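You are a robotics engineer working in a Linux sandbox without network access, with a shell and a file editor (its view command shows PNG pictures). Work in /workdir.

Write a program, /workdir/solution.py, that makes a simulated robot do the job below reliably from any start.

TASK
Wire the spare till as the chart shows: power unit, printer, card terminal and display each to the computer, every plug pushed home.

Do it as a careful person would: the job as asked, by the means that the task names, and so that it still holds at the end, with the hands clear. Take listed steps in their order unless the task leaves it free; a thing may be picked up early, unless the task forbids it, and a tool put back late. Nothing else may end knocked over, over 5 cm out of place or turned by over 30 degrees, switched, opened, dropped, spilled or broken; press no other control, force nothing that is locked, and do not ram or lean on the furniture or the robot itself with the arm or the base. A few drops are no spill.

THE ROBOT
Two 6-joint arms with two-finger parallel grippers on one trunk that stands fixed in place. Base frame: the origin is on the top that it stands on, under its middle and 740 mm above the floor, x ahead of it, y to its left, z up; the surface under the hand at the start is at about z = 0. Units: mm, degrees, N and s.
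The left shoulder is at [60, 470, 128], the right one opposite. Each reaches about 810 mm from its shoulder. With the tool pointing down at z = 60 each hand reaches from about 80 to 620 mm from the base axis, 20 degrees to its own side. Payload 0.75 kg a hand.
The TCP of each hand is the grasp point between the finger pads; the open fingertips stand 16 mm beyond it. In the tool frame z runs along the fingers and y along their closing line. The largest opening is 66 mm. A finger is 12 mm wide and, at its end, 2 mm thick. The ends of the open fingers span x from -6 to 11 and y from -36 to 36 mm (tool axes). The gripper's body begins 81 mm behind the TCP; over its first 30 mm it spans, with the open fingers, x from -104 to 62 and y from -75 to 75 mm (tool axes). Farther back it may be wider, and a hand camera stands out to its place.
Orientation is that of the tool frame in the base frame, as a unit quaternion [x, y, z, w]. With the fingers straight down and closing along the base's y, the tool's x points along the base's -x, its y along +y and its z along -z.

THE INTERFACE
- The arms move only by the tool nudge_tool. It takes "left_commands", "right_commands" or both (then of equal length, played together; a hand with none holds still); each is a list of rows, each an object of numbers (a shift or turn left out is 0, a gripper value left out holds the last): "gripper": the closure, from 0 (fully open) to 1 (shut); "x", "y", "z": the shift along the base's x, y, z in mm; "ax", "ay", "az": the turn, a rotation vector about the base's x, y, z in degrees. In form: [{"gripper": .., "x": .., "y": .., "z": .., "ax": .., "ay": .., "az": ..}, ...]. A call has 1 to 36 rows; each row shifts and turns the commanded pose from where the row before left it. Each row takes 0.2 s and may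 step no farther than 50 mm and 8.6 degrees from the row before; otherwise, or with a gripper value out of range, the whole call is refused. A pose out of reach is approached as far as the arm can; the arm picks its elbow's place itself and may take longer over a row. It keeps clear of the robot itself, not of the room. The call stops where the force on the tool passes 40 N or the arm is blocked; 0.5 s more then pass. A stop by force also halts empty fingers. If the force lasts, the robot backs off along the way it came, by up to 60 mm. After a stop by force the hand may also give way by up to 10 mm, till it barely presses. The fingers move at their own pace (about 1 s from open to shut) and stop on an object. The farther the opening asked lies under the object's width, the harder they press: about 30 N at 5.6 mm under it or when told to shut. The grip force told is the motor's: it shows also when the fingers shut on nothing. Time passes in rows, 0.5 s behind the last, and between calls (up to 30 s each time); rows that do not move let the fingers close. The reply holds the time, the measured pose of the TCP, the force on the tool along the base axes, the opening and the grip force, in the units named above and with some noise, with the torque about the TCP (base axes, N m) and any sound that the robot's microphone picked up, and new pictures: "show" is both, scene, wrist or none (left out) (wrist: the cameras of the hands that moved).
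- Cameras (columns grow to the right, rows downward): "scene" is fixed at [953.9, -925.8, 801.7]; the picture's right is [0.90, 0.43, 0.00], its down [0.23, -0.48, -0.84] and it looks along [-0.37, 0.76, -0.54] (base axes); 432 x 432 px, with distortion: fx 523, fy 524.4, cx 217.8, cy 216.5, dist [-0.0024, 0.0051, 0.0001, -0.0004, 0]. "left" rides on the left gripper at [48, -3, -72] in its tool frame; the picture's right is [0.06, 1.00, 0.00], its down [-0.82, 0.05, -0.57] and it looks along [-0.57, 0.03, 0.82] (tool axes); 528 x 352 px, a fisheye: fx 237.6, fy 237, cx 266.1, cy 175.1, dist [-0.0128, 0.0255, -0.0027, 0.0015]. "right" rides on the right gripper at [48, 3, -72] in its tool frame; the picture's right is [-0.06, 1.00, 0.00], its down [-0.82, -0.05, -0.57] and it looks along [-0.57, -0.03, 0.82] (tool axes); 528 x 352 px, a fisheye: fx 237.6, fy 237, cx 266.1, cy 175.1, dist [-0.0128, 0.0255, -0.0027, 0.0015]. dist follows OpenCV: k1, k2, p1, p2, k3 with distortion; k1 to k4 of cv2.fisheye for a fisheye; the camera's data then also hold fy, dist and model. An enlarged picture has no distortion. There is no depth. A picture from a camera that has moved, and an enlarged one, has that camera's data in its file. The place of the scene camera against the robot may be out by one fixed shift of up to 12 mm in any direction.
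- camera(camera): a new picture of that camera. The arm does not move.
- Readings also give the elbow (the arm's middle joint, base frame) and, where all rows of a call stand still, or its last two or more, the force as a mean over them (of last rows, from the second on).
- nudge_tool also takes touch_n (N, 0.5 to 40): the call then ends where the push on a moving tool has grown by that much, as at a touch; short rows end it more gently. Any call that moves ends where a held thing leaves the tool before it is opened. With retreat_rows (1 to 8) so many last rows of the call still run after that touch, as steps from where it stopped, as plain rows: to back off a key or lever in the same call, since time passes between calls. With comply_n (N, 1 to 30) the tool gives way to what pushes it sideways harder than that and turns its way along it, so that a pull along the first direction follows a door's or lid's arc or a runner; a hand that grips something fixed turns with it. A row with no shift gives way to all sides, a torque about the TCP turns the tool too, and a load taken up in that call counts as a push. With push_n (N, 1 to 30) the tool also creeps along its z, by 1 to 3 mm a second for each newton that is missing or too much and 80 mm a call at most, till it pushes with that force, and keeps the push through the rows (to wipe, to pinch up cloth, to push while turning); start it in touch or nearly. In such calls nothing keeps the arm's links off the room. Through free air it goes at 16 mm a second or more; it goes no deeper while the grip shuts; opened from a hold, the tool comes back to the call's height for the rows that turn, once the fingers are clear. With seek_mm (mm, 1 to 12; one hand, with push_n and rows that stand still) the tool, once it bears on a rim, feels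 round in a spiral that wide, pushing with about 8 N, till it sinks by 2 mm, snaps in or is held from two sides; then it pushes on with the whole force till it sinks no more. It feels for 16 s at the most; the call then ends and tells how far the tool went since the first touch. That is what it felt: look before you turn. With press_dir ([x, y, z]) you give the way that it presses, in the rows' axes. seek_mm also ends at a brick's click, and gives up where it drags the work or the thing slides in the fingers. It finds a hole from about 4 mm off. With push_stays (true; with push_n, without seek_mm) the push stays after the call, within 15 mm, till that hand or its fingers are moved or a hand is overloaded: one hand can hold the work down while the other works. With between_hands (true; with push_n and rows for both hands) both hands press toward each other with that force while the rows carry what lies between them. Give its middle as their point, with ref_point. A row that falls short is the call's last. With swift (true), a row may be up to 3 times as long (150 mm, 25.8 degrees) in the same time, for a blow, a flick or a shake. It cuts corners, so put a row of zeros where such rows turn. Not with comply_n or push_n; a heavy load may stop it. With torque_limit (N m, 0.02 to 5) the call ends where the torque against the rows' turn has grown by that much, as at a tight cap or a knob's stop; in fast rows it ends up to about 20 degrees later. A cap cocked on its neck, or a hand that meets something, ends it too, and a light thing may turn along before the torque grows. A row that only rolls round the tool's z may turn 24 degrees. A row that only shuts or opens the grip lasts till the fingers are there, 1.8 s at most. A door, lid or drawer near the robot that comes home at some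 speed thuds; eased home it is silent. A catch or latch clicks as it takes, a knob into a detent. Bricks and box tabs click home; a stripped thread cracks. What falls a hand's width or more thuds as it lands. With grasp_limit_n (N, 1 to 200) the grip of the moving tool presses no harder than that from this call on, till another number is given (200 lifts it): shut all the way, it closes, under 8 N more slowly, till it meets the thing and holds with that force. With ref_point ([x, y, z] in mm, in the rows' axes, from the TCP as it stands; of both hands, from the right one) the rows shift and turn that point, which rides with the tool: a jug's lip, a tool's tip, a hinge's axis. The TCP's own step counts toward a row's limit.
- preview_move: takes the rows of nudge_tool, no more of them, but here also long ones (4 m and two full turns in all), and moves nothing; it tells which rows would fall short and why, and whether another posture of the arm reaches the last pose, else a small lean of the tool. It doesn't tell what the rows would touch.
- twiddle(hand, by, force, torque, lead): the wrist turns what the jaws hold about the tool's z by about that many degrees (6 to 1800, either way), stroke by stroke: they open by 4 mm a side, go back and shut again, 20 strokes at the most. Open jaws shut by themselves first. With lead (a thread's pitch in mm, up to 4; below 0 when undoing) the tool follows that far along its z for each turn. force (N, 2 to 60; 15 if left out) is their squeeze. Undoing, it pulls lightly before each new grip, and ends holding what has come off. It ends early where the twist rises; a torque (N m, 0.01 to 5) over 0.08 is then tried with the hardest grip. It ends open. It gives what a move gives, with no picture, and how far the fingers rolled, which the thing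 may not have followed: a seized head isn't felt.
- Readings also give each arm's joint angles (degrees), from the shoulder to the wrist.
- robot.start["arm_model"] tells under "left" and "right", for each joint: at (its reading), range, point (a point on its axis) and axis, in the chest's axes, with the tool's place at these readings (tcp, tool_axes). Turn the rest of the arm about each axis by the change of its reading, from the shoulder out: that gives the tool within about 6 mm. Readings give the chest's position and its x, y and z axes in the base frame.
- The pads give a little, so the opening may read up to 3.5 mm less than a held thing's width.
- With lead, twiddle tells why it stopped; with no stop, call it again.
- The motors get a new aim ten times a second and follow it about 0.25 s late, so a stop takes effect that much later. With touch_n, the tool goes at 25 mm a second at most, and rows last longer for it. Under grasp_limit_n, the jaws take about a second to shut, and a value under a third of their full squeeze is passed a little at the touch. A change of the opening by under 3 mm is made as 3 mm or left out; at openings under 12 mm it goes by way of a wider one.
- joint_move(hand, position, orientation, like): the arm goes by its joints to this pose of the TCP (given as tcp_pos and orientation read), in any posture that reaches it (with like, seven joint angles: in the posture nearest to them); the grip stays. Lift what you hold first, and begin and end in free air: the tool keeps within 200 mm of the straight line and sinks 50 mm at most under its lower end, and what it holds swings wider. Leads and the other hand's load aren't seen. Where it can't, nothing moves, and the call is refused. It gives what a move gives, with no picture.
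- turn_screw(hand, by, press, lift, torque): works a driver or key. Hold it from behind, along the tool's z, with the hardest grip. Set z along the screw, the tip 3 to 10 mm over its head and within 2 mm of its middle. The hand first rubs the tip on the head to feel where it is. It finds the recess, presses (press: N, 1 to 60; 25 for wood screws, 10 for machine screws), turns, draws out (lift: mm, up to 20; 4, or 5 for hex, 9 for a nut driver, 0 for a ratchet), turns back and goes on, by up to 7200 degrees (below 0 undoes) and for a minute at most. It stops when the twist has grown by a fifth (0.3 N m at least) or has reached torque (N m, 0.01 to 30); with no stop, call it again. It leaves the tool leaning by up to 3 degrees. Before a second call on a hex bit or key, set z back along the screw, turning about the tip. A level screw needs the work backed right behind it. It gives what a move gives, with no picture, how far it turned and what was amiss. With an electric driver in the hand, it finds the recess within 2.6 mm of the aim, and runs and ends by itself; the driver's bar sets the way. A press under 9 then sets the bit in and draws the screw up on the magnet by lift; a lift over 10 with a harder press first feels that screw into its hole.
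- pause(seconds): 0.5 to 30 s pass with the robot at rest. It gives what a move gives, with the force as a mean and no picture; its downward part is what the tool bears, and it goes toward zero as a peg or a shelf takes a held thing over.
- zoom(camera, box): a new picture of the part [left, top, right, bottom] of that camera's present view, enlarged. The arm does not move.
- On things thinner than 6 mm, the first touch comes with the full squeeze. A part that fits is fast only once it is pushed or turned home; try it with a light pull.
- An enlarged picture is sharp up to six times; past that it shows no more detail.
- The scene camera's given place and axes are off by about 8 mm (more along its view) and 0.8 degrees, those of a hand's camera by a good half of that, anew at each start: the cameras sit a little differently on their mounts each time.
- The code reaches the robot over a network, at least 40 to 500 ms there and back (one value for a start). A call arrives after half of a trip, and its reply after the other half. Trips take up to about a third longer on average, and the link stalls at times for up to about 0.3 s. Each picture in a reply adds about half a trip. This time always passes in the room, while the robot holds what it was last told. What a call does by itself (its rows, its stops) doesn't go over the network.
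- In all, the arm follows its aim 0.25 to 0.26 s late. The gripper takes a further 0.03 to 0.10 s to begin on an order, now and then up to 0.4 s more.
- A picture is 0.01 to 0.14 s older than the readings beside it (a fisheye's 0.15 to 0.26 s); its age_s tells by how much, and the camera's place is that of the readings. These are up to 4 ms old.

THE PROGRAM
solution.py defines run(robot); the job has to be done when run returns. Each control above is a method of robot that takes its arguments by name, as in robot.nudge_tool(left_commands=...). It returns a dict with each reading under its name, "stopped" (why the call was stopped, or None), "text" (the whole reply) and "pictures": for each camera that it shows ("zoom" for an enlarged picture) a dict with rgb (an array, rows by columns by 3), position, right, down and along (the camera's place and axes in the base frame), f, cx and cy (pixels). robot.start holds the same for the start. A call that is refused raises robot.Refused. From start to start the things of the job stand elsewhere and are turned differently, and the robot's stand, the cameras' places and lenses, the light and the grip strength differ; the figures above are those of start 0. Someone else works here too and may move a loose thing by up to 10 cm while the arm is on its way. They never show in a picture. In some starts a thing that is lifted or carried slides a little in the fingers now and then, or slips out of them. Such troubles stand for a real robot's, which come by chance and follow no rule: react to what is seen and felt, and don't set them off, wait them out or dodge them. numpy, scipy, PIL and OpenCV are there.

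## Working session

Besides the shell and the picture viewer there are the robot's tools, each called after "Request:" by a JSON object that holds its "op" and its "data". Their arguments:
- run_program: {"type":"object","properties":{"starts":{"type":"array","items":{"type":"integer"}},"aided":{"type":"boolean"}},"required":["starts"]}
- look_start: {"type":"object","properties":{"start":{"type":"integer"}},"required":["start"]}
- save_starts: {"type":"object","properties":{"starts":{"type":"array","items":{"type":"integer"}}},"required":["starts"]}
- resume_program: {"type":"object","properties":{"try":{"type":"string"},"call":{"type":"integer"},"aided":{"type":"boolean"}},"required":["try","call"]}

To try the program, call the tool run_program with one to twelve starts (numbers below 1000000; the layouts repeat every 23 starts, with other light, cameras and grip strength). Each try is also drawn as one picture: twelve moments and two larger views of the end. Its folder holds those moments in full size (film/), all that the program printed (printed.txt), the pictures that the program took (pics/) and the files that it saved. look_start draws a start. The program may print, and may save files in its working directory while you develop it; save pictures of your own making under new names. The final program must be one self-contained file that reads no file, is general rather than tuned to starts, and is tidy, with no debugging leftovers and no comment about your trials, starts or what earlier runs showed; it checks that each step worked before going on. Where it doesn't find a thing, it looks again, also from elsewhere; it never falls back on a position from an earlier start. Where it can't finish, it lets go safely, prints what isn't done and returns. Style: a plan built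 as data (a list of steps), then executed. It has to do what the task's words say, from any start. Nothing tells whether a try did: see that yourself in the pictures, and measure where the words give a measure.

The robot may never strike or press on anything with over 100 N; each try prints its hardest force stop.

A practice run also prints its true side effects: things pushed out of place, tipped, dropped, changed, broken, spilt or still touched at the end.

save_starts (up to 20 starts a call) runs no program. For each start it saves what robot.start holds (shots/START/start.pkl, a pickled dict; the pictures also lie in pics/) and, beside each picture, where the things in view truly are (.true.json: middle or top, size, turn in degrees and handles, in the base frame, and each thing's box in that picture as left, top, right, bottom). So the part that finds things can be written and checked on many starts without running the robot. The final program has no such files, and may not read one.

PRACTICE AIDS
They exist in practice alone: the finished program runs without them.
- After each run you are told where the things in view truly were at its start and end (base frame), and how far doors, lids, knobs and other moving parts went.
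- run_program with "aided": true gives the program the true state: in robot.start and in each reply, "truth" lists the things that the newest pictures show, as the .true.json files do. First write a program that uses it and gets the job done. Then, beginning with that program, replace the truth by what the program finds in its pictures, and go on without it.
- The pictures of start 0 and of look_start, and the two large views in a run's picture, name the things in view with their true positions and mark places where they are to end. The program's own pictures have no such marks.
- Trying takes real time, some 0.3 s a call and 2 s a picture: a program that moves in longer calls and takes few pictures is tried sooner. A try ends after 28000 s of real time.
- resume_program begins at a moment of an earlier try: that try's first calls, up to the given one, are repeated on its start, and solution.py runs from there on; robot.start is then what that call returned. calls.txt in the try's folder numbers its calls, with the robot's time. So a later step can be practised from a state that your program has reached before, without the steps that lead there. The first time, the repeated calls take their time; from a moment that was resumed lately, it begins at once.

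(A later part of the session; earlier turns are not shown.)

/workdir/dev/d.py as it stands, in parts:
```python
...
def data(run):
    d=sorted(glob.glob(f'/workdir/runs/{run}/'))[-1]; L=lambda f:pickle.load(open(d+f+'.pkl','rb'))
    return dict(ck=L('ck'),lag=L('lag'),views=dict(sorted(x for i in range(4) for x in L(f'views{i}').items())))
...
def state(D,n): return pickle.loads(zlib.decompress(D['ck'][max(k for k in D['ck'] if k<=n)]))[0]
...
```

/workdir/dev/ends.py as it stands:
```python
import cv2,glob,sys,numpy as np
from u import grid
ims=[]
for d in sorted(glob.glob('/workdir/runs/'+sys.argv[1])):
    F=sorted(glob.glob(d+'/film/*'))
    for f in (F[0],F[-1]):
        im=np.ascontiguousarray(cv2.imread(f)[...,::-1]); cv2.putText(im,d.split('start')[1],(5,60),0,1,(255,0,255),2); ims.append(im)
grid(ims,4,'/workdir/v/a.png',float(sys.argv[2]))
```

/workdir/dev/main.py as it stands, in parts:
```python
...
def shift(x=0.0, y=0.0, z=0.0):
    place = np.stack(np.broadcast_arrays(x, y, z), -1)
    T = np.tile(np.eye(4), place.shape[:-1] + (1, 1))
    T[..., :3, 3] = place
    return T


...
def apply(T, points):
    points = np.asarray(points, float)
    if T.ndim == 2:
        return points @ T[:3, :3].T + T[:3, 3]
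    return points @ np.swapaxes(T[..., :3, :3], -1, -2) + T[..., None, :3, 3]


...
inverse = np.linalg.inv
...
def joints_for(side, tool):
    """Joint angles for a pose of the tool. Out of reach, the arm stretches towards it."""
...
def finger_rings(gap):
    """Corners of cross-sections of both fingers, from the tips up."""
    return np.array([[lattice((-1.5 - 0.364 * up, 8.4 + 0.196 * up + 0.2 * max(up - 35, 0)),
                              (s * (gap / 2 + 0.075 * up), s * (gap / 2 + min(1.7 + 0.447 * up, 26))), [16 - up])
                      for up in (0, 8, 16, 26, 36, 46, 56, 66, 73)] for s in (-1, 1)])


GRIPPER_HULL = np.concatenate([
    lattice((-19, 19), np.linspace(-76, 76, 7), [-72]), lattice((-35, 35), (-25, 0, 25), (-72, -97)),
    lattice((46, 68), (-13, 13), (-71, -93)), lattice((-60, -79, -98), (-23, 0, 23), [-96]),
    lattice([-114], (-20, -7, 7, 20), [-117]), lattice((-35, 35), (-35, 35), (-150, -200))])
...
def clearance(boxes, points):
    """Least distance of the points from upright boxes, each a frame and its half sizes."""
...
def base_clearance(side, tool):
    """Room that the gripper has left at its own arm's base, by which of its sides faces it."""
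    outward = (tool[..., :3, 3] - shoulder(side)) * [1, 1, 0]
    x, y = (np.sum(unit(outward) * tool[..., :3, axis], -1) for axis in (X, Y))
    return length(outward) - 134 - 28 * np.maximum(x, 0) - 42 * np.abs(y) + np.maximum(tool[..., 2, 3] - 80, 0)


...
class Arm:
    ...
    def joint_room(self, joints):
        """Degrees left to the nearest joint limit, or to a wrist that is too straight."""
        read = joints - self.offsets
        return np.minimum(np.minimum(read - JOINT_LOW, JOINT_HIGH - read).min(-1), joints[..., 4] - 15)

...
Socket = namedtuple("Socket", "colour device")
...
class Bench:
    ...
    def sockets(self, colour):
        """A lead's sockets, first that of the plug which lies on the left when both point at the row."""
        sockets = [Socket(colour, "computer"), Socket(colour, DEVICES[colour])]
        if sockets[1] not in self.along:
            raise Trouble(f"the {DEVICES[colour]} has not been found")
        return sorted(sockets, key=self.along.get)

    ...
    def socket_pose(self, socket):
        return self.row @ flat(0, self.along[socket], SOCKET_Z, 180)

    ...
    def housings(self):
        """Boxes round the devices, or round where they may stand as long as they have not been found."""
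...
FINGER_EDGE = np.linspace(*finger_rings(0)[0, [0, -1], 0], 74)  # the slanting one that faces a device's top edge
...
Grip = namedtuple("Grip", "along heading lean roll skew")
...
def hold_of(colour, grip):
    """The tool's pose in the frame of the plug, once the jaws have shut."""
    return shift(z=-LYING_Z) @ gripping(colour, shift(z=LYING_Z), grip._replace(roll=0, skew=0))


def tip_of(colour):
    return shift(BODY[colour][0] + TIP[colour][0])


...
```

Request:
{"op": "run_program", "data": {"starts": [1036,1037,1038,1039,1040,1041,1042,1043,1044,1045,1046,1047]}}

```text
start 1036: the program ran to its end; ended at 1417 s after 855 calls; force stops 0; side effects: none; picture: runs/079_start1036/film.png
truly, at the start (base frame, mm): red lead middle [458.0, 217.0, 3.0]; red plug middle [515.0, 109.0, 6.0], turned -147.0 degrees; red plug middle [475.0, 82.0, 6.0], turned -147.0 degrees; blue lead middle [642.0, 111.0, 3.0]; blue plug middle [617.0, -18.0, 6.0], turned 158.0 degrees; blue plug middle [572.0, -1.0, 6.0], turned 158.0 degrees; yellow lead middle [554.0, -330.0, 4.0]; yellow plug middle [526.0, -197.0, 6.0], turned 20.0 degrees; yellow plug middle [483.0, -219.0, 6.0], turned 20.0 degrees; green lead middle [586.0, -346.0, 3.0]; green plug middle [626.0, -220.0, 6.0], turned -7.0 degrees; green plug middle [579.0, -214.0, 6.0], turned -5.0 degrees; wiring chart middle [150.0, 80.0, 210.0], turned 92.0 degrees
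truly, at the end (base frame, mm): red lead middle [556.0, -254.0, 16.0]; red plug middle [441.0, -360.0, 35.0], turned 90.0 degrees; red plug middle [441.0, -128.0, 35.0], turned 90.0 degrees; blue lead middle [564.0, -162.0, 16.0]; blue plug middle [441.0, -245.0, 36.0], turned 90.0 degrees; blue plug middle [441.0, -76.0, 36.0], turned 90.0 degrees; yellow lead middle [565.0, 55.0, 16.0]; yellow plug middle [439.0, 130.0, 36.0], turned 90.0 degrees; yellow plug middle [439.0, -24.0, 36.0], turned 90.0 degrees; green lead middle [559.0, 140.0, 18.0]; green plug middle [441.0, 250.0, 36.0], turned 90.0 degrees; green plug middle [441.0, 28.0, 36.0], turned 90.0 degrees
Setback in trying to stand the chart clear of the arms: stopped in row 6 (left hand): the held thing left the tool; the commanded pose is now the measured one

start 1037: the program ran to its end; ended at 1550 s after 956 calls; force stops 0; side effects: none; picture: runs/079_start1037/film.png
truly, at the start (base frame, mm): red lead middle [548.0, 146.0, 4.0]; red plug middle [523.0, 16.0, 6.0], turned 158.0 degrees; red plug middle [478.0, 34.0, 6.0], turned 159.0 degrees; blue lead middle [562.0, 226.0, 3.0]; blue plug middle [639.0, 128.0, 6.0], turned -163.0 degrees; blue plug middle [584.0, 84.0, 6.0], turned -160.0 degrees; yellow lead middle [461.0, -224.0, 3.0]; yellow plug middle [515.0, -111.0, 6.0], turned -30.0 degrees; yellow plug middle [474.0, -87.0, 6.0], turned -30.0 degrees; green lead middle [571.0, -316.0, 3.0]; green plug middle [610.0, -189.0, 6.0], turned -6.0 degrees; green plug middle [562.0, -184.0, 6.0], turned -6.0 degrees; wiring chart middle [142.0, -141.0, 210.0], turned 89.0 degrees
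truly, at the end (base frame, mm): red lead middle [557.0, -244.0, 15.0]; red plug middle [440.0, -360.0, 35.0], turned 90.0 degrees; red plug middle [440.0, -128.0, 36.0], turned 90.0 degrees; blue lead middle [564.0, -161.0, 17.0]; blue plug middle [441.0, -245.0, 36.0], turned 91.0 degrees; blue plug middle [441.0, -76.0, 36.0], turned 90.0 degrees; yellow lead middle [562.0, 71.0, 16.0]; yellow plug middle [439.0, 130.0, 36.0], turned 89.0 degrees; yellow plug middle [439.0, -24.0, 36.0], turned 90.0 degrees; green lead middle [559.0, 140.0, 19.0]; green plug middle [441.0, 250.0, 36.0], turned 90.0 degrees; green plug middle [441.0, 28.0, 37.0], turned 90.0 degrees

start 1038: the program ran to its end; ended at 1551 s after 984 calls; force stops 0; side effects: none; picture: runs/079_start1038/film.png
truly, at the start (base frame, mm): red lead middle [459.0, 30.0, 3.0]; red plug middle [511.0, -83.0, 6.0], turned -153.0 degrees; red plug middle [468.0, -105.0, 6.0], turned -153.0 degrees; blue lead middle [600.0, 164.0, 3.0]; blue plug middle [626.0, 34.0, 6.0], turned -179.0 degrees; blue plug middle [578.0, 33.0, 6.0], turned -179.0 degrees; yellow lead middle [475.0, -337.0, 4.0]; yellow plug middle [498.0, -207.0, 6.0], turned -5.0 degrees; yellow plug middle [452.0, -205.0, 6.0], turned 0.0 degrees; green lead middle [545.0, -327.0, 4.0]; green plug middle [619.0, -219.0, 6.0], turned -26.0 degrees; green plug middle [578.0, -198.0, 6.0], turned -19.0 degrees; wiring chart middle [173.0, -184.0, 210.0], turned 77.0 degrees
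truly, at the end (base frame, mm): red lead middle [556.0, -302.0, 16.0]; red plug middle [440.0, -410.0, 36.0], turned 90.0 degrees; red plug middle [441.0, -178.0, 35.0], turned 90.0 degrees; blue lead middle [564.0, -211.0, 14.0]; blue plug middle [441.0, -295.0, 35.0], turned 91.0 degrees; blue plug middle [441.0, -126.0, 35.0], turned 90.0 degrees; yellow lead middle [557.0, 35.0, 15.0]; yellow plug middle [439.0, 80.0, 36.0], turned 89.0 degrees; yellow plug middle [439.0, -74.0, 36.0], turned 91.0 degrees; green lead middle [557.0, 74.0, 17.0]; green plug middle [441.0, 200.0, 36.0], turned 90.0 degrees; green plug middle [441.0, -23.0, 36.0], turned 89.0 degrees

start 1039: the program ran to its end; ended at 1562 s after 974 calls; force stops 0; side effects: none; picture: runs/079_start1039/film.png
truly, at the start (base frame, mm): red lead middle [465.0, 233.0, 3.0]; red plug middle [519.0, 116.0, 6.0], turned -160.0 degrees; red plug middle [474.0, 100.0, 6.0], turned -160.0 degrees; blue lead middle [564.0, 105.0, 3.0]; blue plug middle [623.0, -11.0, 6.0], turned -159.0 degrees; blue plug middle [578.0, -28.0, 6.0], turned -159.0 degrees; yellow lead middle [470.0, -319.0, 3.0]; yellow plug middle [535.0, -208.0, 6.0], turned -29.0 degrees; yellow plug middle [493.0, -184.0, 6.0], turned -29.0 degrees; green lead middle [616.0, -306.0, 3.0]; green plug middle [636.0, -176.0, 6.0], turned 2.0 degrees; green plug middle [588.0, -177.0, 6.0], turned 2.0 degrees; wiring chart middle [127.0, -69.0, 210.0], turned 92.0 degrees
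truly, at the end (base frame, mm): red lead middle [557.0, -249.0, 17.0]; red plug middle [440.0, -360.0, 36.0], turned 90.0 degrees; red plug middle [441.0, -128.0, 35.0], turned 91.0 degrees; blue lead middle [563.0, -165.0, 12.0]; blue plug middle [441.0, -245.0, 35.0], turned 90.0 degrees; blue plug middle [441.0, -76.0, 35.0], turned 90.0 degrees; yellow lead middle [563.0, 67.0, 17.0]; yellow plug middle [439.0, 130.0, 36.0], turned 89.0 degrees; yellow plug middle [439.0, -24.0, 36.0], turned 90.0 degrees; green lead middle [559.0, 140.0, 19.0]; green plug middle [441.0, 250.0, 36.0], turned 90.0 degrees; green plug middle [441.0, 28.0, 37.0], turned 90.0 degrees

start 1040: the program ran to its end; ended at 1725 s after 995 calls; force stops 0; side effects: none; picture: runs/079_start1040/film.png
truly, at the start (base frame, mm): red lead middle [483.0, 240.0, 3.0]; red plug middle [512.0, 111.0, 6.0], turned -178.0 degrees; red plug middle [464.0, 109.0, 6.0], turned -178.0 degrees; blue lead middle [596.0, 165.0, 3.0]; blue plug middle [619.0, 35.0, 6.0], turned 180.0 degrees; blue plug middle [571.0, 36.0, 6.0], turned 180.0 degrees; yellow lead middle [456.0, -311.0, 3.0]; yellow plug middle [502.0, -194.0, 6.0], turned -25.0 degrees; yellow plug middle [459.0, -174.0, 6.0], turned -25.0 degrees; green lead middle [578.0, -170.0, 3.0]; green plug middle [559.0, -39.0, 6.0], turned 19.0 degrees; green plug middle [514.0, -55.0, 6.0], turned 19.0 degrees; wiring chart middle [176.0, -150.0, 210.0], turned 84.0 degrees
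truly, at the end (base frame, mm): red lead middle [557.0, -244.0, 17.0]; red plug middle [440.0, -360.0, 36.0], turned 90.0 degrees; red plug middle [440.0, -128.0, 36.0], turned 90.0 degrees; blue lead middle [563.0, -161.0, 13.0]; blue plug middle [441.0, -245.0, 36.0], turned 90.0 degrees; blue plug middle [441.0, -76.0, 35.0], turned 91.0 degrees; yellow lead middle [564.0, 65.0, 16.0]; yellow plug middle [439.0, 130.0, 36.0], turned 89.0 degrees; yellow plug middle [439.0, -24.0, 36.0], turned 90.0 degrees; green lead middle [559.0, 141.0, 17.0]; green plug middle [441.0, 250.0, 36.0], turned 90.0 degrees; green plug middle [442.0, 28.0, 35.0], turned 90.0 degrees

start 1041: the program ran to its end; ended at 1608 s after 932 calls; force stops 0; side effects: none; picture: runs/079_start1041/film.png
truly, at the start (base frame, mm): red lead middle [465.0, 224.0, 3.0]; red plug middle [478.0, 93.0, 6.0], turned 175.0 degrees; red plug middle [430.0, 97.0, 6.0], turned 175.0 degrees; blue lead middle [497.0, 66.0, 3.0]; blue plug middle [452.0, 21.0, 6.0], turned -152.0 degrees; blue plug middle [410.0, -2.0, 6.0], turned -152.0 degrees; yellow lead middle [464.0, -264.0, 3.0]; yellow plug middle [454.0, -131.0, 6.0], turned 15.0 degrees; yellow plug middle [408.0, -142.0, 6.0], turned 14.0 degrees; green lead middle [422.0, -360.0, 4.0]; green plug middle [470.0, -242.0, 6.0], turned -1.0 degrees; green plug middle [402.0, -221.0, 6.0], turned 0.0 degrees; wiring chart middle [140.0, -137.0, 210.0], turned 96.0 degrees
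truly, at the end (base frame, mm): red lead middle [507.0, -244.0, 15.0]; red plug middle [390.0, -360.0, 35.0], turned 90.0 degrees; red plug middle [390.0, -128.0, 35.0], turned 90.0 degrees; blue lead middle [471.0, -224.0, 16.0]; blue plug middle [391.0, -245.0, 36.0], turned 91.0 degrees; blue plug middle [391.0, -76.0, 36.0], turned 90.0 degrees; yellow lead middle [515.0, 50.0, 16.0]; yellow plug middle [389.0, 130.0, 36.0], turned 90.0 degrees; yellow plug middle [389.0, -24.0, 36.0], turned 90.0 degrees; green lead middle [509.0, 140.0, 18.0]; green plug middle [391.0, 250.0, 36.0], turned 89.0 degrees; green plug middle [391.0, 28.0, 36.0], turned 91.0 degrees

start 1042: the program ran to its end; ended at 1426 s after 865 calls; force stops 0; side effects: none; picture: runs/079_start1042/film.png
truly, at the start (base frame, mm): red lead middle [518.0, 170.0, 3.0]; red plug middle [517.0, 38.0, 6.0], turned 169.0 degrees; red plug middle [470.0, 47.0, 6.0], turned 169.0 degrees; blue lead middle [640.0, 242.0, 3.0]; blue plug middle [625.0, 111.0, 6.0], turned 163.0 degrees; blue plug middle [579.0, 125.0, 6.0], turned 163.0 degrees; yellow lead middle [488.0, -302.0, 3.0]; yellow plug middle [531.0, -175.0, 6.0], turned -8.0 degrees; yellow plug middle [483.0, -168.0, 6.0], turned -8.0 degrees; green lead middle [572.0, -192.0, 3.0]; green plug middle [620.0, -71.0, 6.0], turned -16.0 degrees; green plug middle [574.0, -58.0, 6.0], turned -16.0 degrees; wiring chart middle [174.0, -137.0, 210.0], turned 97.0 degrees
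truly, at the end (base frame, mm): red lead middle [556.0, -245.0, 16.0]; red plug middle [440.0, -360.0, 36.0], turned 90.0 degrees; red plug middle [441.0, -128.0, 35.0], turned 90.0 degrees; blue lead middle [564.0, -161.0, 16.0]; blue plug middle [441.0, -245.0, 36.0], turned 91.0 degrees; blue plug middle [441.0, -76.0, 36.0], turned 90.0 degrees; yellow lead middle [565.0, 54.0, 17.0]; yellow plug middle [439.0, 130.0, 36.0], turned 90.0 degrees; yellow plug middle [439.0, -24.0, 36.0], turned 90.0 degrees; green lead middle [559.0, 144.0, 18.0]; green plug middle [441.0, 250.0, 36.0], turned 90.0 degrees; green plug middle [441.0, 28.0, 36.0], turned 91.0 degrees

start 1043: the program ran to its end; ended at 1396 s after 935 calls; force stops 1, the hardest at 40 N; side effects: none; picture: runs/079_start1043/film.png
truly, at the start (base frame, mm): red lead middle [572.0, 209.0, 3.0]; red plug middle [518.0, 92.0, 6.0], turned 151.0 degrees; red plug middle [479.0, 113.0, 6.0], turned 144.0 degrees; blue lead middle [639.0, 193.0, 4.0]; blue plug middle [629.0, 61.0, 6.0], turned 167.0 degrees; blue plug middle [582.0, 74.0, 6.0], turned 164.0 degrees; yellow lead middle [553.0, -314.0, 3.0]; yellow plug middle [541.0, -181.0, 6.0], turned 16.0 degrees; yellow plug middle [495.0, -194.0, 6.0], turned 16.0 degrees; green lead middle [519.0, -186.0, 4.0]; green plug middle [583.0, -71.0, 6.0], turned -16.0 degrees; green plug middle [537.0, -58.0, 6.0], turned -16.0 degrees; wiring chart middle [135.0, -19.0, 210.0], turned 88.0 degrees
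truly, at the end (base frame, mm): red lead middle [557.0, -245.0, 17.0]; red plug middle [440.0, -360.0, 36.0], turned 90.0 degrees; red plug middle [441.0, -128.0, 35.0], turned 90.0 degrees; blue lead middle [564.0, -159.0, 16.0]; blue plug middle [441.0, -245.0, 36.0], turned 90.0 degrees; blue plug middle [441.0, -76.0, 36.0], turned 90.0 degrees; yellow lead middle [524.0, 52.0, 14.0]; yellow plug middle [439.0, 130.0, 36.0], turned 90.0 degrees; yellow plug middle [439.0, -24.0, 36.0], turned 90.0 degrees; green lead middle [560.0, 137.0, 17.0]; green plug middle [441.0, 250.0, 36.0], turned 90.0 degrees; green plug middle [441.0, 28.0, 36.0], turned 90.0 degrees

start 1044: the program ran to its end; ended at 1876 s after 1339 calls; force stops 0; side effects: spare blue lead is still touched; spare green lead is still touched; picture: runs/079_start1044/film.png
truly, at the start (base frame, mm): red lead middle [115.0, -237.0, 3.0]; red plug middle [91.0, -107.0, 6.0], turned 0.0 degrees; red plug middle [139.0, -107.0, 6.0], turned 0.0 degrees; blue lead middle [29.0, -233.0, 3.0]; blue plug middle [5.0, -104.0, 6.0], turned 0.0 degrees; blue plug middle [53.0, -104.0, 6.0], turned 0.0 degrees; yellow lead middle [146.0, 227.0, 3.0]; yellow plug middle [105.0, 108.0, 6.0], turned 157.0 degrees; yellow plug middle [150.0, 89.0, 6.0], turned 157.0 degrees; green lead middle [-17.0, 244.0, 3.0]; green plug middle [-31.0, 113.0, 6.0], turned -175.0 degrees; green plug middle [17.0, 117.0, 6.0], turned -175.0 degrees; wiring chart middle [472.0, 43.0, 210.0], turned -88.0 degrees
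truly, at the end (base frame, mm): red lead middle [43.0, 145.0, 17.0]; red plug middle [159.0, 260.0, 35.0], turned -90.0 degrees; red plug middle [160.0, 28.0, 35.0], turned -90.0 degrees; blue lead middle [36.0, 69.0, 32.0]; blue plug middle [159.0, 144.0, 36.0], turned -88.0 degrees; blue plug middle [159.0, -23.0, 36.0], turned -94.0 degrees; yellow lead middle [36.0, -167.0, 17.0]; yellow plug middle [161.0, -230.0, 35.0], turned -90.0 degrees; yellow plug middle [161.0, -76.0, 36.0], turned -90.0 degrees; green lead middle [125.0, -598.0, 3.0]; green plug middle [255.0, -575.0, 6.0], turned -69.0 degrees; green plug middle [236.0, -527.0, 6.0], turned -64.0 degrees
Setback in trying to clear the red lead away: the fingers did not get the cord alone
Setback in trying to clear the red lead away: the fingers did not get the cord alone
Setback in trying to lay the green lead before its sockets: neither hand reaches the socket
Setback in trying to lay the green lead before its sockets: neither hand reaches the socket
Setback in trying to lay the green lead before its sockets: neither hand reaches the socket
Setback in trying to lay the green lead before its sockets: neither hand reaches the socket
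Setback in trying to lay the green lead before its sockets: neither hand reaches the socket
Not done: lay the green lead before its sockets
Setback in trying to connect the display: neither hand reaches the socket
Setback in trying to connect the display: neither hand reaches the socket
Setback in trying to connect the display: neither hand reaches the socket
Setback in trying to connect the display: neither hand reaches the socket
Setback in trying to connect the display: neither hand reaches the socket
Not done: connect the display
Setback in trying to finish connecting the display: neither hand reaches the socket
Setback in trying to finish connecting the display: neither hand reaches the socket
Setback in trying to finish connecting the display: neither hand reaches the socket
Not done: finish connecting the display
Setback in trying to finish connecting the display: neither hand reaches the socket
Setback in trying to finish connecting the display: neither hand reaches the socket
Setback in trying to finish connecting the display: neither hand reaches the socket
Not done: finish connecting the display
Not done: the display is not connected

start 1045: the program ran to its end; ended at 1430 s after 966 calls; force stops 0; side effects: none; picture: runs/079_start1045/film.png
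truly, at the start (base frame, mm): red lead middle [509.0, 74.0, 3.0]; red plug middle [547.0, -52.0, 6.0], turned -174.0 degrees; red plug middle [499.0, -58.0, 6.0], turned -174.0 degrees; blue lead middle [589.0, 242.0, 3.0]; blue plug middle [630.0, 116.0, 6.0], turned -172.0 degrees; blue plug middle [582.0, 110.0, 6.0], turned -172.0 degrees; yellow lead middle [497.0, -326.0, 3.0]; yellow plug middle [487.0, -193.0, 6.0], turned 15.0 degrees; yellow plug middle [440.0, -205.0, 6.0], turned 15.0 degrees; green lead middle [651.0, -328.0, 2.0]; green plug middle [623.0, -199.0, 6.0], turned 23.0 degrees; green plug middle [579.0, -218.0, 6.0], turned 23.0 degrees; wiring chart middle [168.0, -125.0, 210.0], turned 88.0 degrees
truly, at the end (base frame, mm): red lead middle [557.0, -245.0, 17.0]; red plug middle [440.0, -360.0, 36.0], turned 90.0 degrees; red plug middle [440.0, -128.0, 35.0], turned 90.0 degrees; blue lead middle [564.0, -161.0, 15.0]; blue plug middle [441.0, -245.0, 36.0], turned 90.0 degrees; blue plug middle [441.0, -76.0, 36.0], turned 90.0 degrees; yellow lead middle [524.0, 51.0, 17.0]; yellow plug middle [439.0, 130.0, 36.0], turned 89.0 degrees; yellow plug middle [439.0, -24.0, 37.0], turned 90.0 degrees; green lead middle [559.0, 139.0, 17.0]; green plug middle [441.0, 250.0, 36.0], turned 90.0 degrees; green plug middle [441.0, 28.0, 36.0], turned 90.0 degrees

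start 1046: the program ran to its end; ended at 1411 s after 947 calls; force stops 1, the hardest at 40 N; side effects: none; picture: runs/079_start1046/film.png
truly, at the start (base frame, mm): red lead middle [522.0, 113.0, 3.0]; red plug middle [536.0, -18.0, 6.0], turned 176.0 degrees; red plug middle [488.0, -14.0, 6.0], turned 176.0 degrees; blue lead middle [638.0, 184.0, 3.0]; blue plug middle [634.0, 52.0, 6.0], turned 168.0 degrees; blue plug middle [587.0, 62.0, 6.0], turned 168.0 degrees; yellow lead middle [477.0, -321.0, 3.0]; yellow plug middle [535.0, -201.0, 6.0], turned -16.0 degrees; yellow plug middle [489.0, -188.0, 6.0], turned -16.0 degrees; green lead middle [620.0, -283.0, 3.0]; green plug middle [641.0, -152.0, 6.0], turned 2.0 degrees; green plug middle [593.0, -154.0, 6.0], turned 2.0 degrees; wiring chart middle [149.0, 76.0, 210.0], turned 95.0 degrees
truly, at the end (base frame, mm): red lead middle [557.0, -245.0, 18.0]; red plug middle [440.0, -360.0, 36.0], turned 90.0 degrees; red plug middle [440.0, -128.0, 36.0], turned 90.0 degrees; blue lead middle [564.0, -158.0, 15.0]; blue plug middle [441.0, -245.0, 36.0], turned 91.0 degrees; blue plug middle [441.0, -76.0, 36.0], turned 90.0 degrees; yellow lead middle [565.0, 54.0, 16.0]; yellow plug middle [439.0, 130.0, 36.0], turned 89.0 degrees; yellow plug middle [439.0, -24.0, 36.0], turned 90.0 degrees; green lead middle [559.0, 138.0, 18.0]; green plug middle [441.0, 250.0, 36.0], turned 90.0 degrees; green plug middle [441.0, 28.0, 36.0], turned 90.0 degrees

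start 1047: the program ran to its end; ended at 1310 s after 902 calls; force stops 0; side effects: none; picture: runs/079_start1047/film.png
truly, at the start (base frame, mm): red lead middle [476.0, 182.0, 3.0]; red plug middle [532.0, 62.0, 6.0], turned -165.0 degrees; red plug middle [486.0, 50.0, 6.0], turned -165.0 degrees; blue lead middle [605.0, 179.0, 3.0]; blue plug middle [627.0, 49.0, 6.0], turned 179.0 degrees; blue plug middle [579.0, 49.0, 6.0], turned 179.0 degrees; yellow lead middle [481.0, -319.0, 3.0]; yellow plug middle [541.0, -199.0, 6.0], turned -16.0 degrees; yellow plug middle [494.0, -186.0, 6.0], turned -16.0 degrees; green lead middle [575.0, -162.0, 3.0]; green plug middle [543.0, -38.0, 6.0], turned 17.0 degrees; green plug middle [497.0, -53.0, 6.0], turned 17.0 degrees; wiring chart middle [154.0, 30.0, 210.0], turned 82.0 degrees
truly, at the end (base frame, mm): red lead middle [557.0, -244.0, 17.0]; red plug middle [440.0, -360.0, 36.0], turned 90.0 degrees; red plug middle [440.0, -128.0, 35.0], turned 90.0 degrees; blue lead middle [564.0, -159.0, 16.0]; blue plug middle [441.0, -245.0, 36.0], turned 91.0 degrees; blue plug middle [441.0, -76.0, 36.0], turned 90.0 degrees; yellow lead middle [564.0, 57.0, 16.0]; yellow plug middle [439.0, 130.0, 36.0], turned 90.0 degrees; yellow plug middle [439.0, -24.0, 36.0], turned 91.0 degrees; green lead middle [558.0, 143.0, 17.0]; green plug middle [441.0, 250.0, 35.0], turned 90.0 degrees; green plug middle [441.0, 28.0, 36.0], turned 90.0 degrees
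```

```bash
cd /workdir/dev; python ends.py '079*' 0.7; for r in ../runs/*; do n=${r##*start}; [ $((n%23)) = 9 ] && echo $r $(ls $r | grep -c ck.pkl) $(tail -1 $r/log.txt 2>/dev/null); done; grep -n 'def reach_room' -A12 main.py | head -30
```

```text
../runs/005_start9 0
../runs/009_start32 0
../runs/026_start9 0 67 t58 END real 63 cpu 7 filled 0
../runs/030_start9 0 341 t519 END real 665 cpu 98 filled 0
../runs/033_start9 0 113 t66 END real 47 cpu 0 filled 0
../runs/034_start32 0 1111 t2081 END real 3875 cpu 350 filled 6
../runs/048_start216 1 80 t112 END real 106 cpu 9 filled 0
../runs/056_start216 1 1444 t1930 END real 3676 cpu 376 filled 6
../runs/056_start239 1 1313 t1908 END real 3546 cpu 389 filled 6
../runs/057_start216 1 97 t116 END real 114 cpu 21 filled 0
../runs/073_start308 1 118 t177 END real 224 cpu 22 filled 0
../runs/074_start1021 0
../runs/079_start1044 0
716:    def reach_room(self, tool):
717-        return FULL_REACH - length(wrist_of(self.side, tool))
718-
719-    def course(self, start, end, pace):
720-        """Joint angles, row by row, that swing the fingers round the shoulder from one posture to another."""
721-        a, b = tool_at(self.side, [start, end])[:, :3, 3] - shoulder(self.side)
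722-        rows = int(np.ceil(max(length(b - a) / pace, np.abs(end - start).max() / min(7.5, pace), 1)))
723-        t = np.linspace(0, 1, rows + 1)[1:, None]
724-        joints = start + t * (end - start)
725-        a, b = (np.array([length(p[:2]), np.arctan2(p[1], p[0]), p[2]]) for p in (a, b))
726-        radius, angle, z = (a + t * (b - a)).T
727-        tools = tool_at(self.side, joints)
728-        tools[:, :3, 3] = shoulder(self.side) + np.stack([radius * np.cos(angle), radius * np.sin(angle), z], 1)
```

View /workdir/v/a.png

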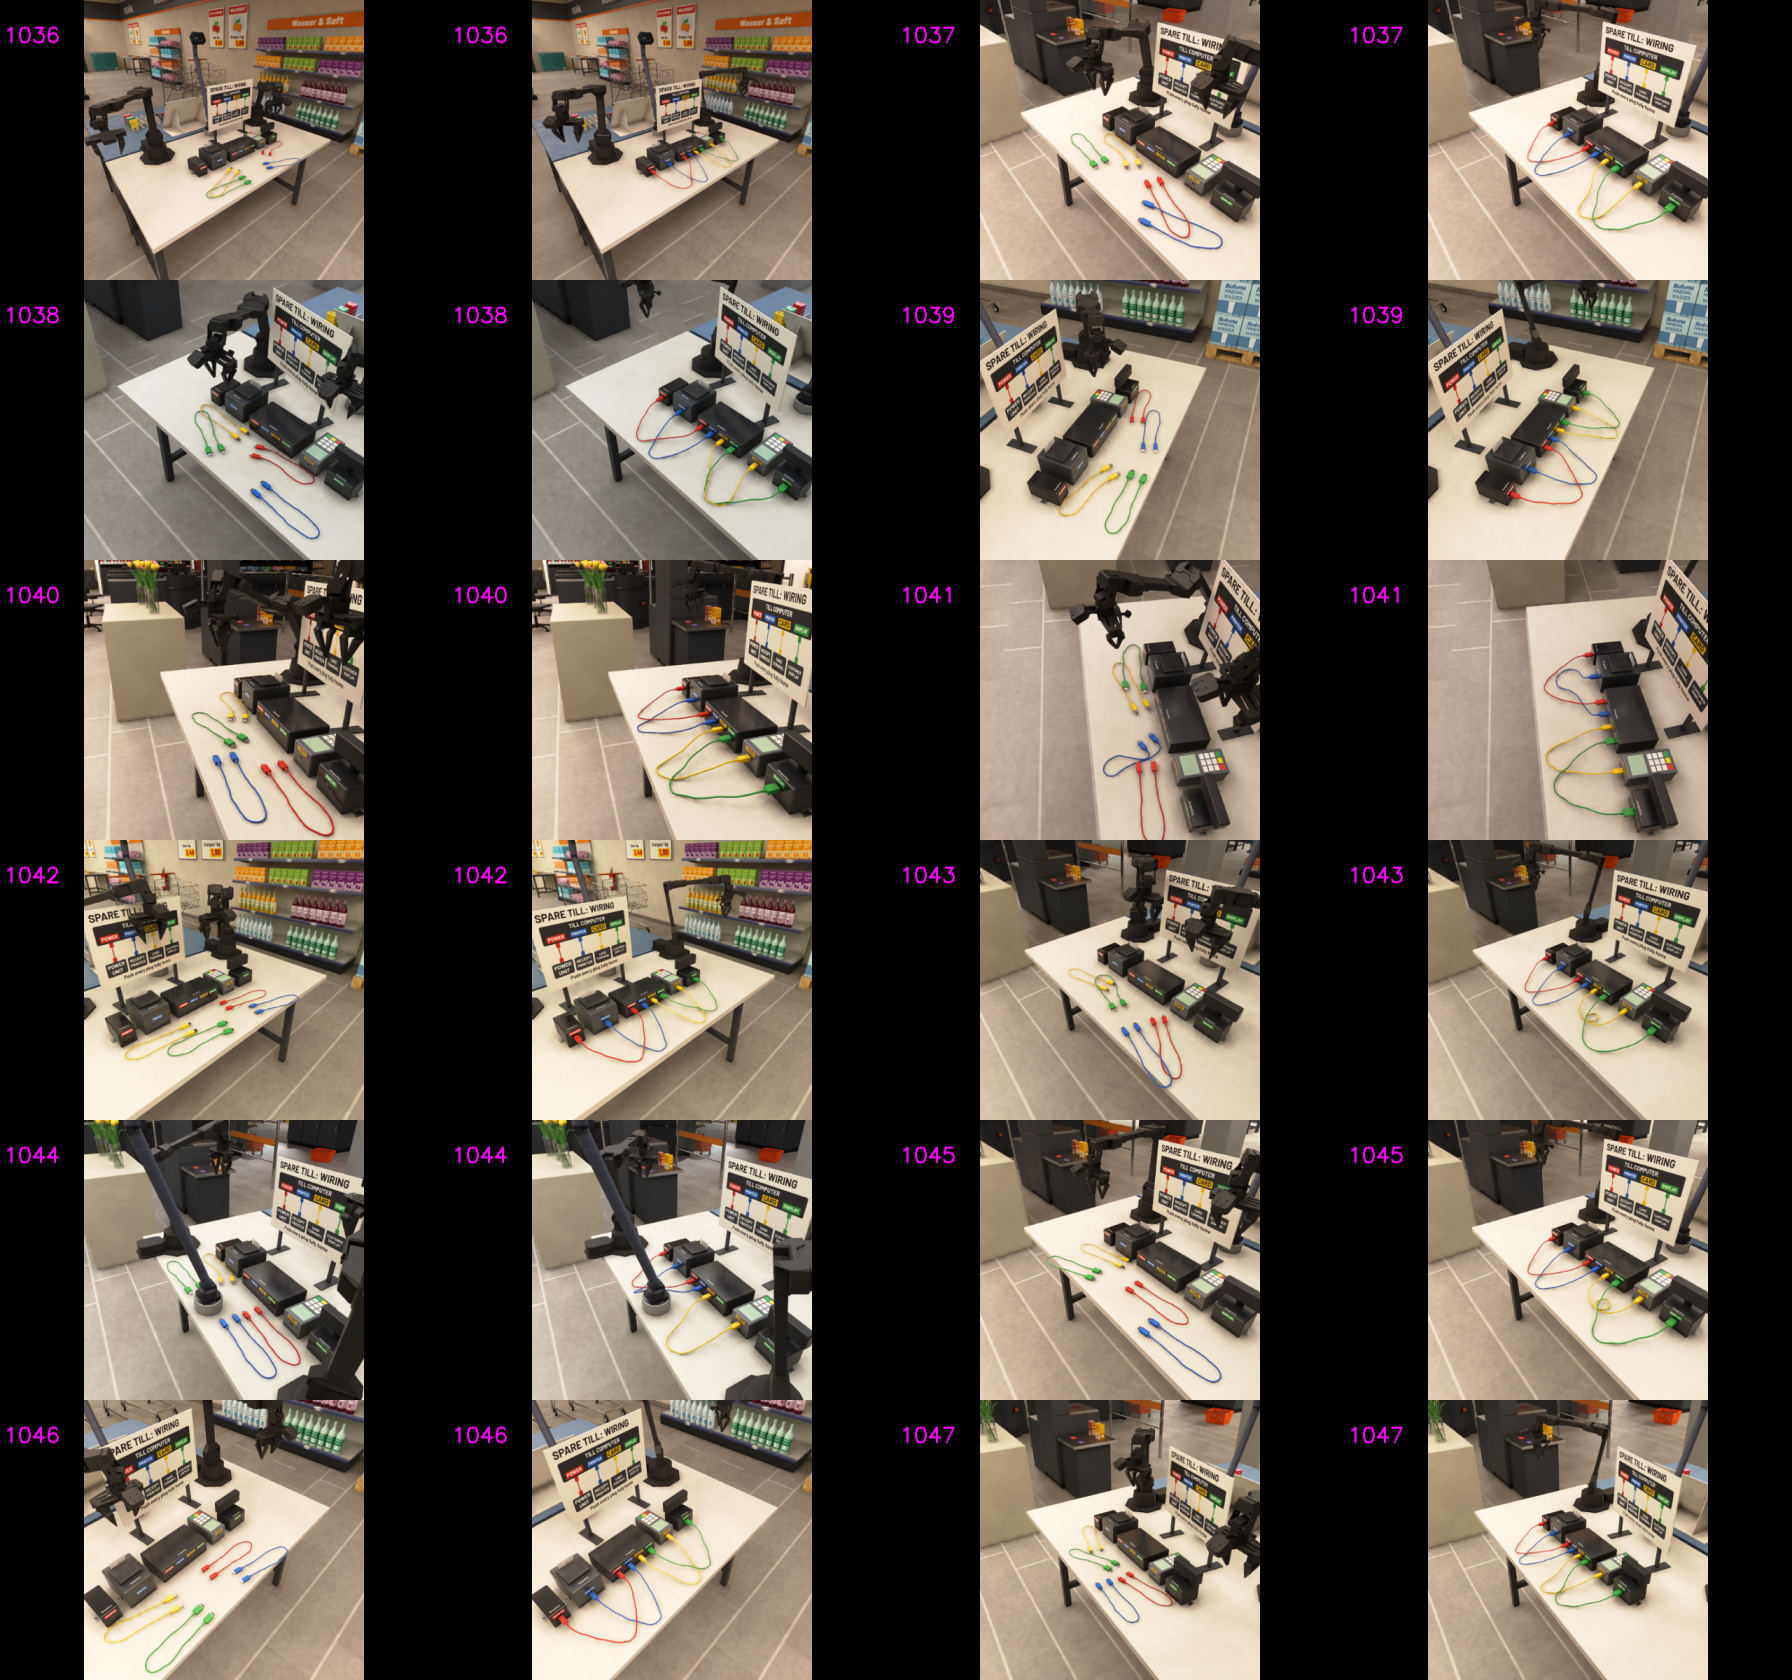

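```bash
cd /workdir/dev; cat > l9.py <<'E'
import d, numpy as np
from main import *
D=d.data('056_start239'); F=d.state(D,1e9); b=F.bench
s=[x for x in b.sockets('green') if x.device!='computer'][0] if hasattr(Socket,'device') else Socket('green','display')
print(b.socket_pose(s)[:3,3]); arm=[a for a in F.rig.arms if a.side=='right'][0]
for heading in (0,180):
  for along in (-11,-2,4):
    for lean in (-20,-10,0,10,14,20):
      out=[]
      for depth in (-6,9):
        hold=hold_of('green',Grip(along,heading,lean,0,0))
        t=b.socket_pose(s)@shift(depth)@inverse(tip_of('green'))@hold
        j=joints_for('right',t)
        body=np.r_[apply(t,GRIPPER_HULL),apply(t,FINGER_EDGE),apply(t,finger_rings(21).reshape(-1,3))]
        out+=[base_clearance('right',t),clearance(b.housings(),body),arm.joint_room(j)]
      if min(out[1],out[4])>-3: print(heading,along,lean,np.round(out,0),np.round(j))
E
python l9.py
```

```text
[ 176.19 -350.97   36.  ]
0 -11 -20 [-29.  35.  18. -19.  20.  18.] [ 80. -36. 160. -24.  55.  94.]
0 -11 -10 [-28.  25.  20. -17.  14.  21.] [ 65. -34. 157. -11.  54.  71.]
0 -11 0 [-26.   8.  23. -16.   7.  24.] [ 52. -30. 154.  -0.  56.  52.]
0 -2 -20 [-23.  26.  18. -12.  11.  18.] [ 76. -35. 160. -25.  53.  91.]
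0 -2 -10 [-22.  20.  20. -10.   5.  21.] [ 61. -33. 157. -11.  52.  68.]
0 -2 0 [-20.   6.  23.  -9.  -1.  25.] [ 49. -28. 153.  -0.  55.  50.]
0 4 -20 [-19.  20.  18.  -7.   5.  19.] [ 73. -35. 160. -25.  52.  88.]
0 4 -10 [-17.  14.  21.  -6.  -1.  22.] [ 59. -32. 156. -11.  51.  66.]
180 -11 0 [-45.  22.  22. -37.   7.  24.] [  54.  -31.  154.    0.   56. -126.]
180 -11 10 [-46.  35.  20. -38.  20.  20.] [  67.  -35.  158.  -11.   54. -106.]
180 -11 14 [-46.  35.  19. -38.  20.  19.] [ 73. -36. 159. -17.  54. -97.]
180 -11 20 [-46.  35.  18. -38.  20.  18.] [ 83. -36. 160. -24.  55. -83.]
180 -2 0 [-41.  13.  23. -31.  -2.  24.] [  51.  -29.  154.    0.   55. -128.]
180 -2 10 [-41.  26.  20. -33.  11.  21.] [  64.  -34.  157.  -11.   52. -109.]
180 -2 14 [-42.  26.  19. -33.  11.  19.] [  70.  -35.  159.  -17.   52. -100.]
180 -2 20 [-42.  26.  18. -33.  11.  18.] [ 79. -35. 160. -25.  53. -86.]
180 4 10 [-38.  20.  20. -29.   5.  21.] [  61.  -33.  157.  -11.   52. -112.]
180 4 14 [-38.  20.  19. -29.   5.  20.] [  67.  -34.  158.  -17.   51. -103.]
180 4 20 [-38.  20.  18. -29.   5.  18.] [ 76. -35. 160. -25.  52. -89.]
```

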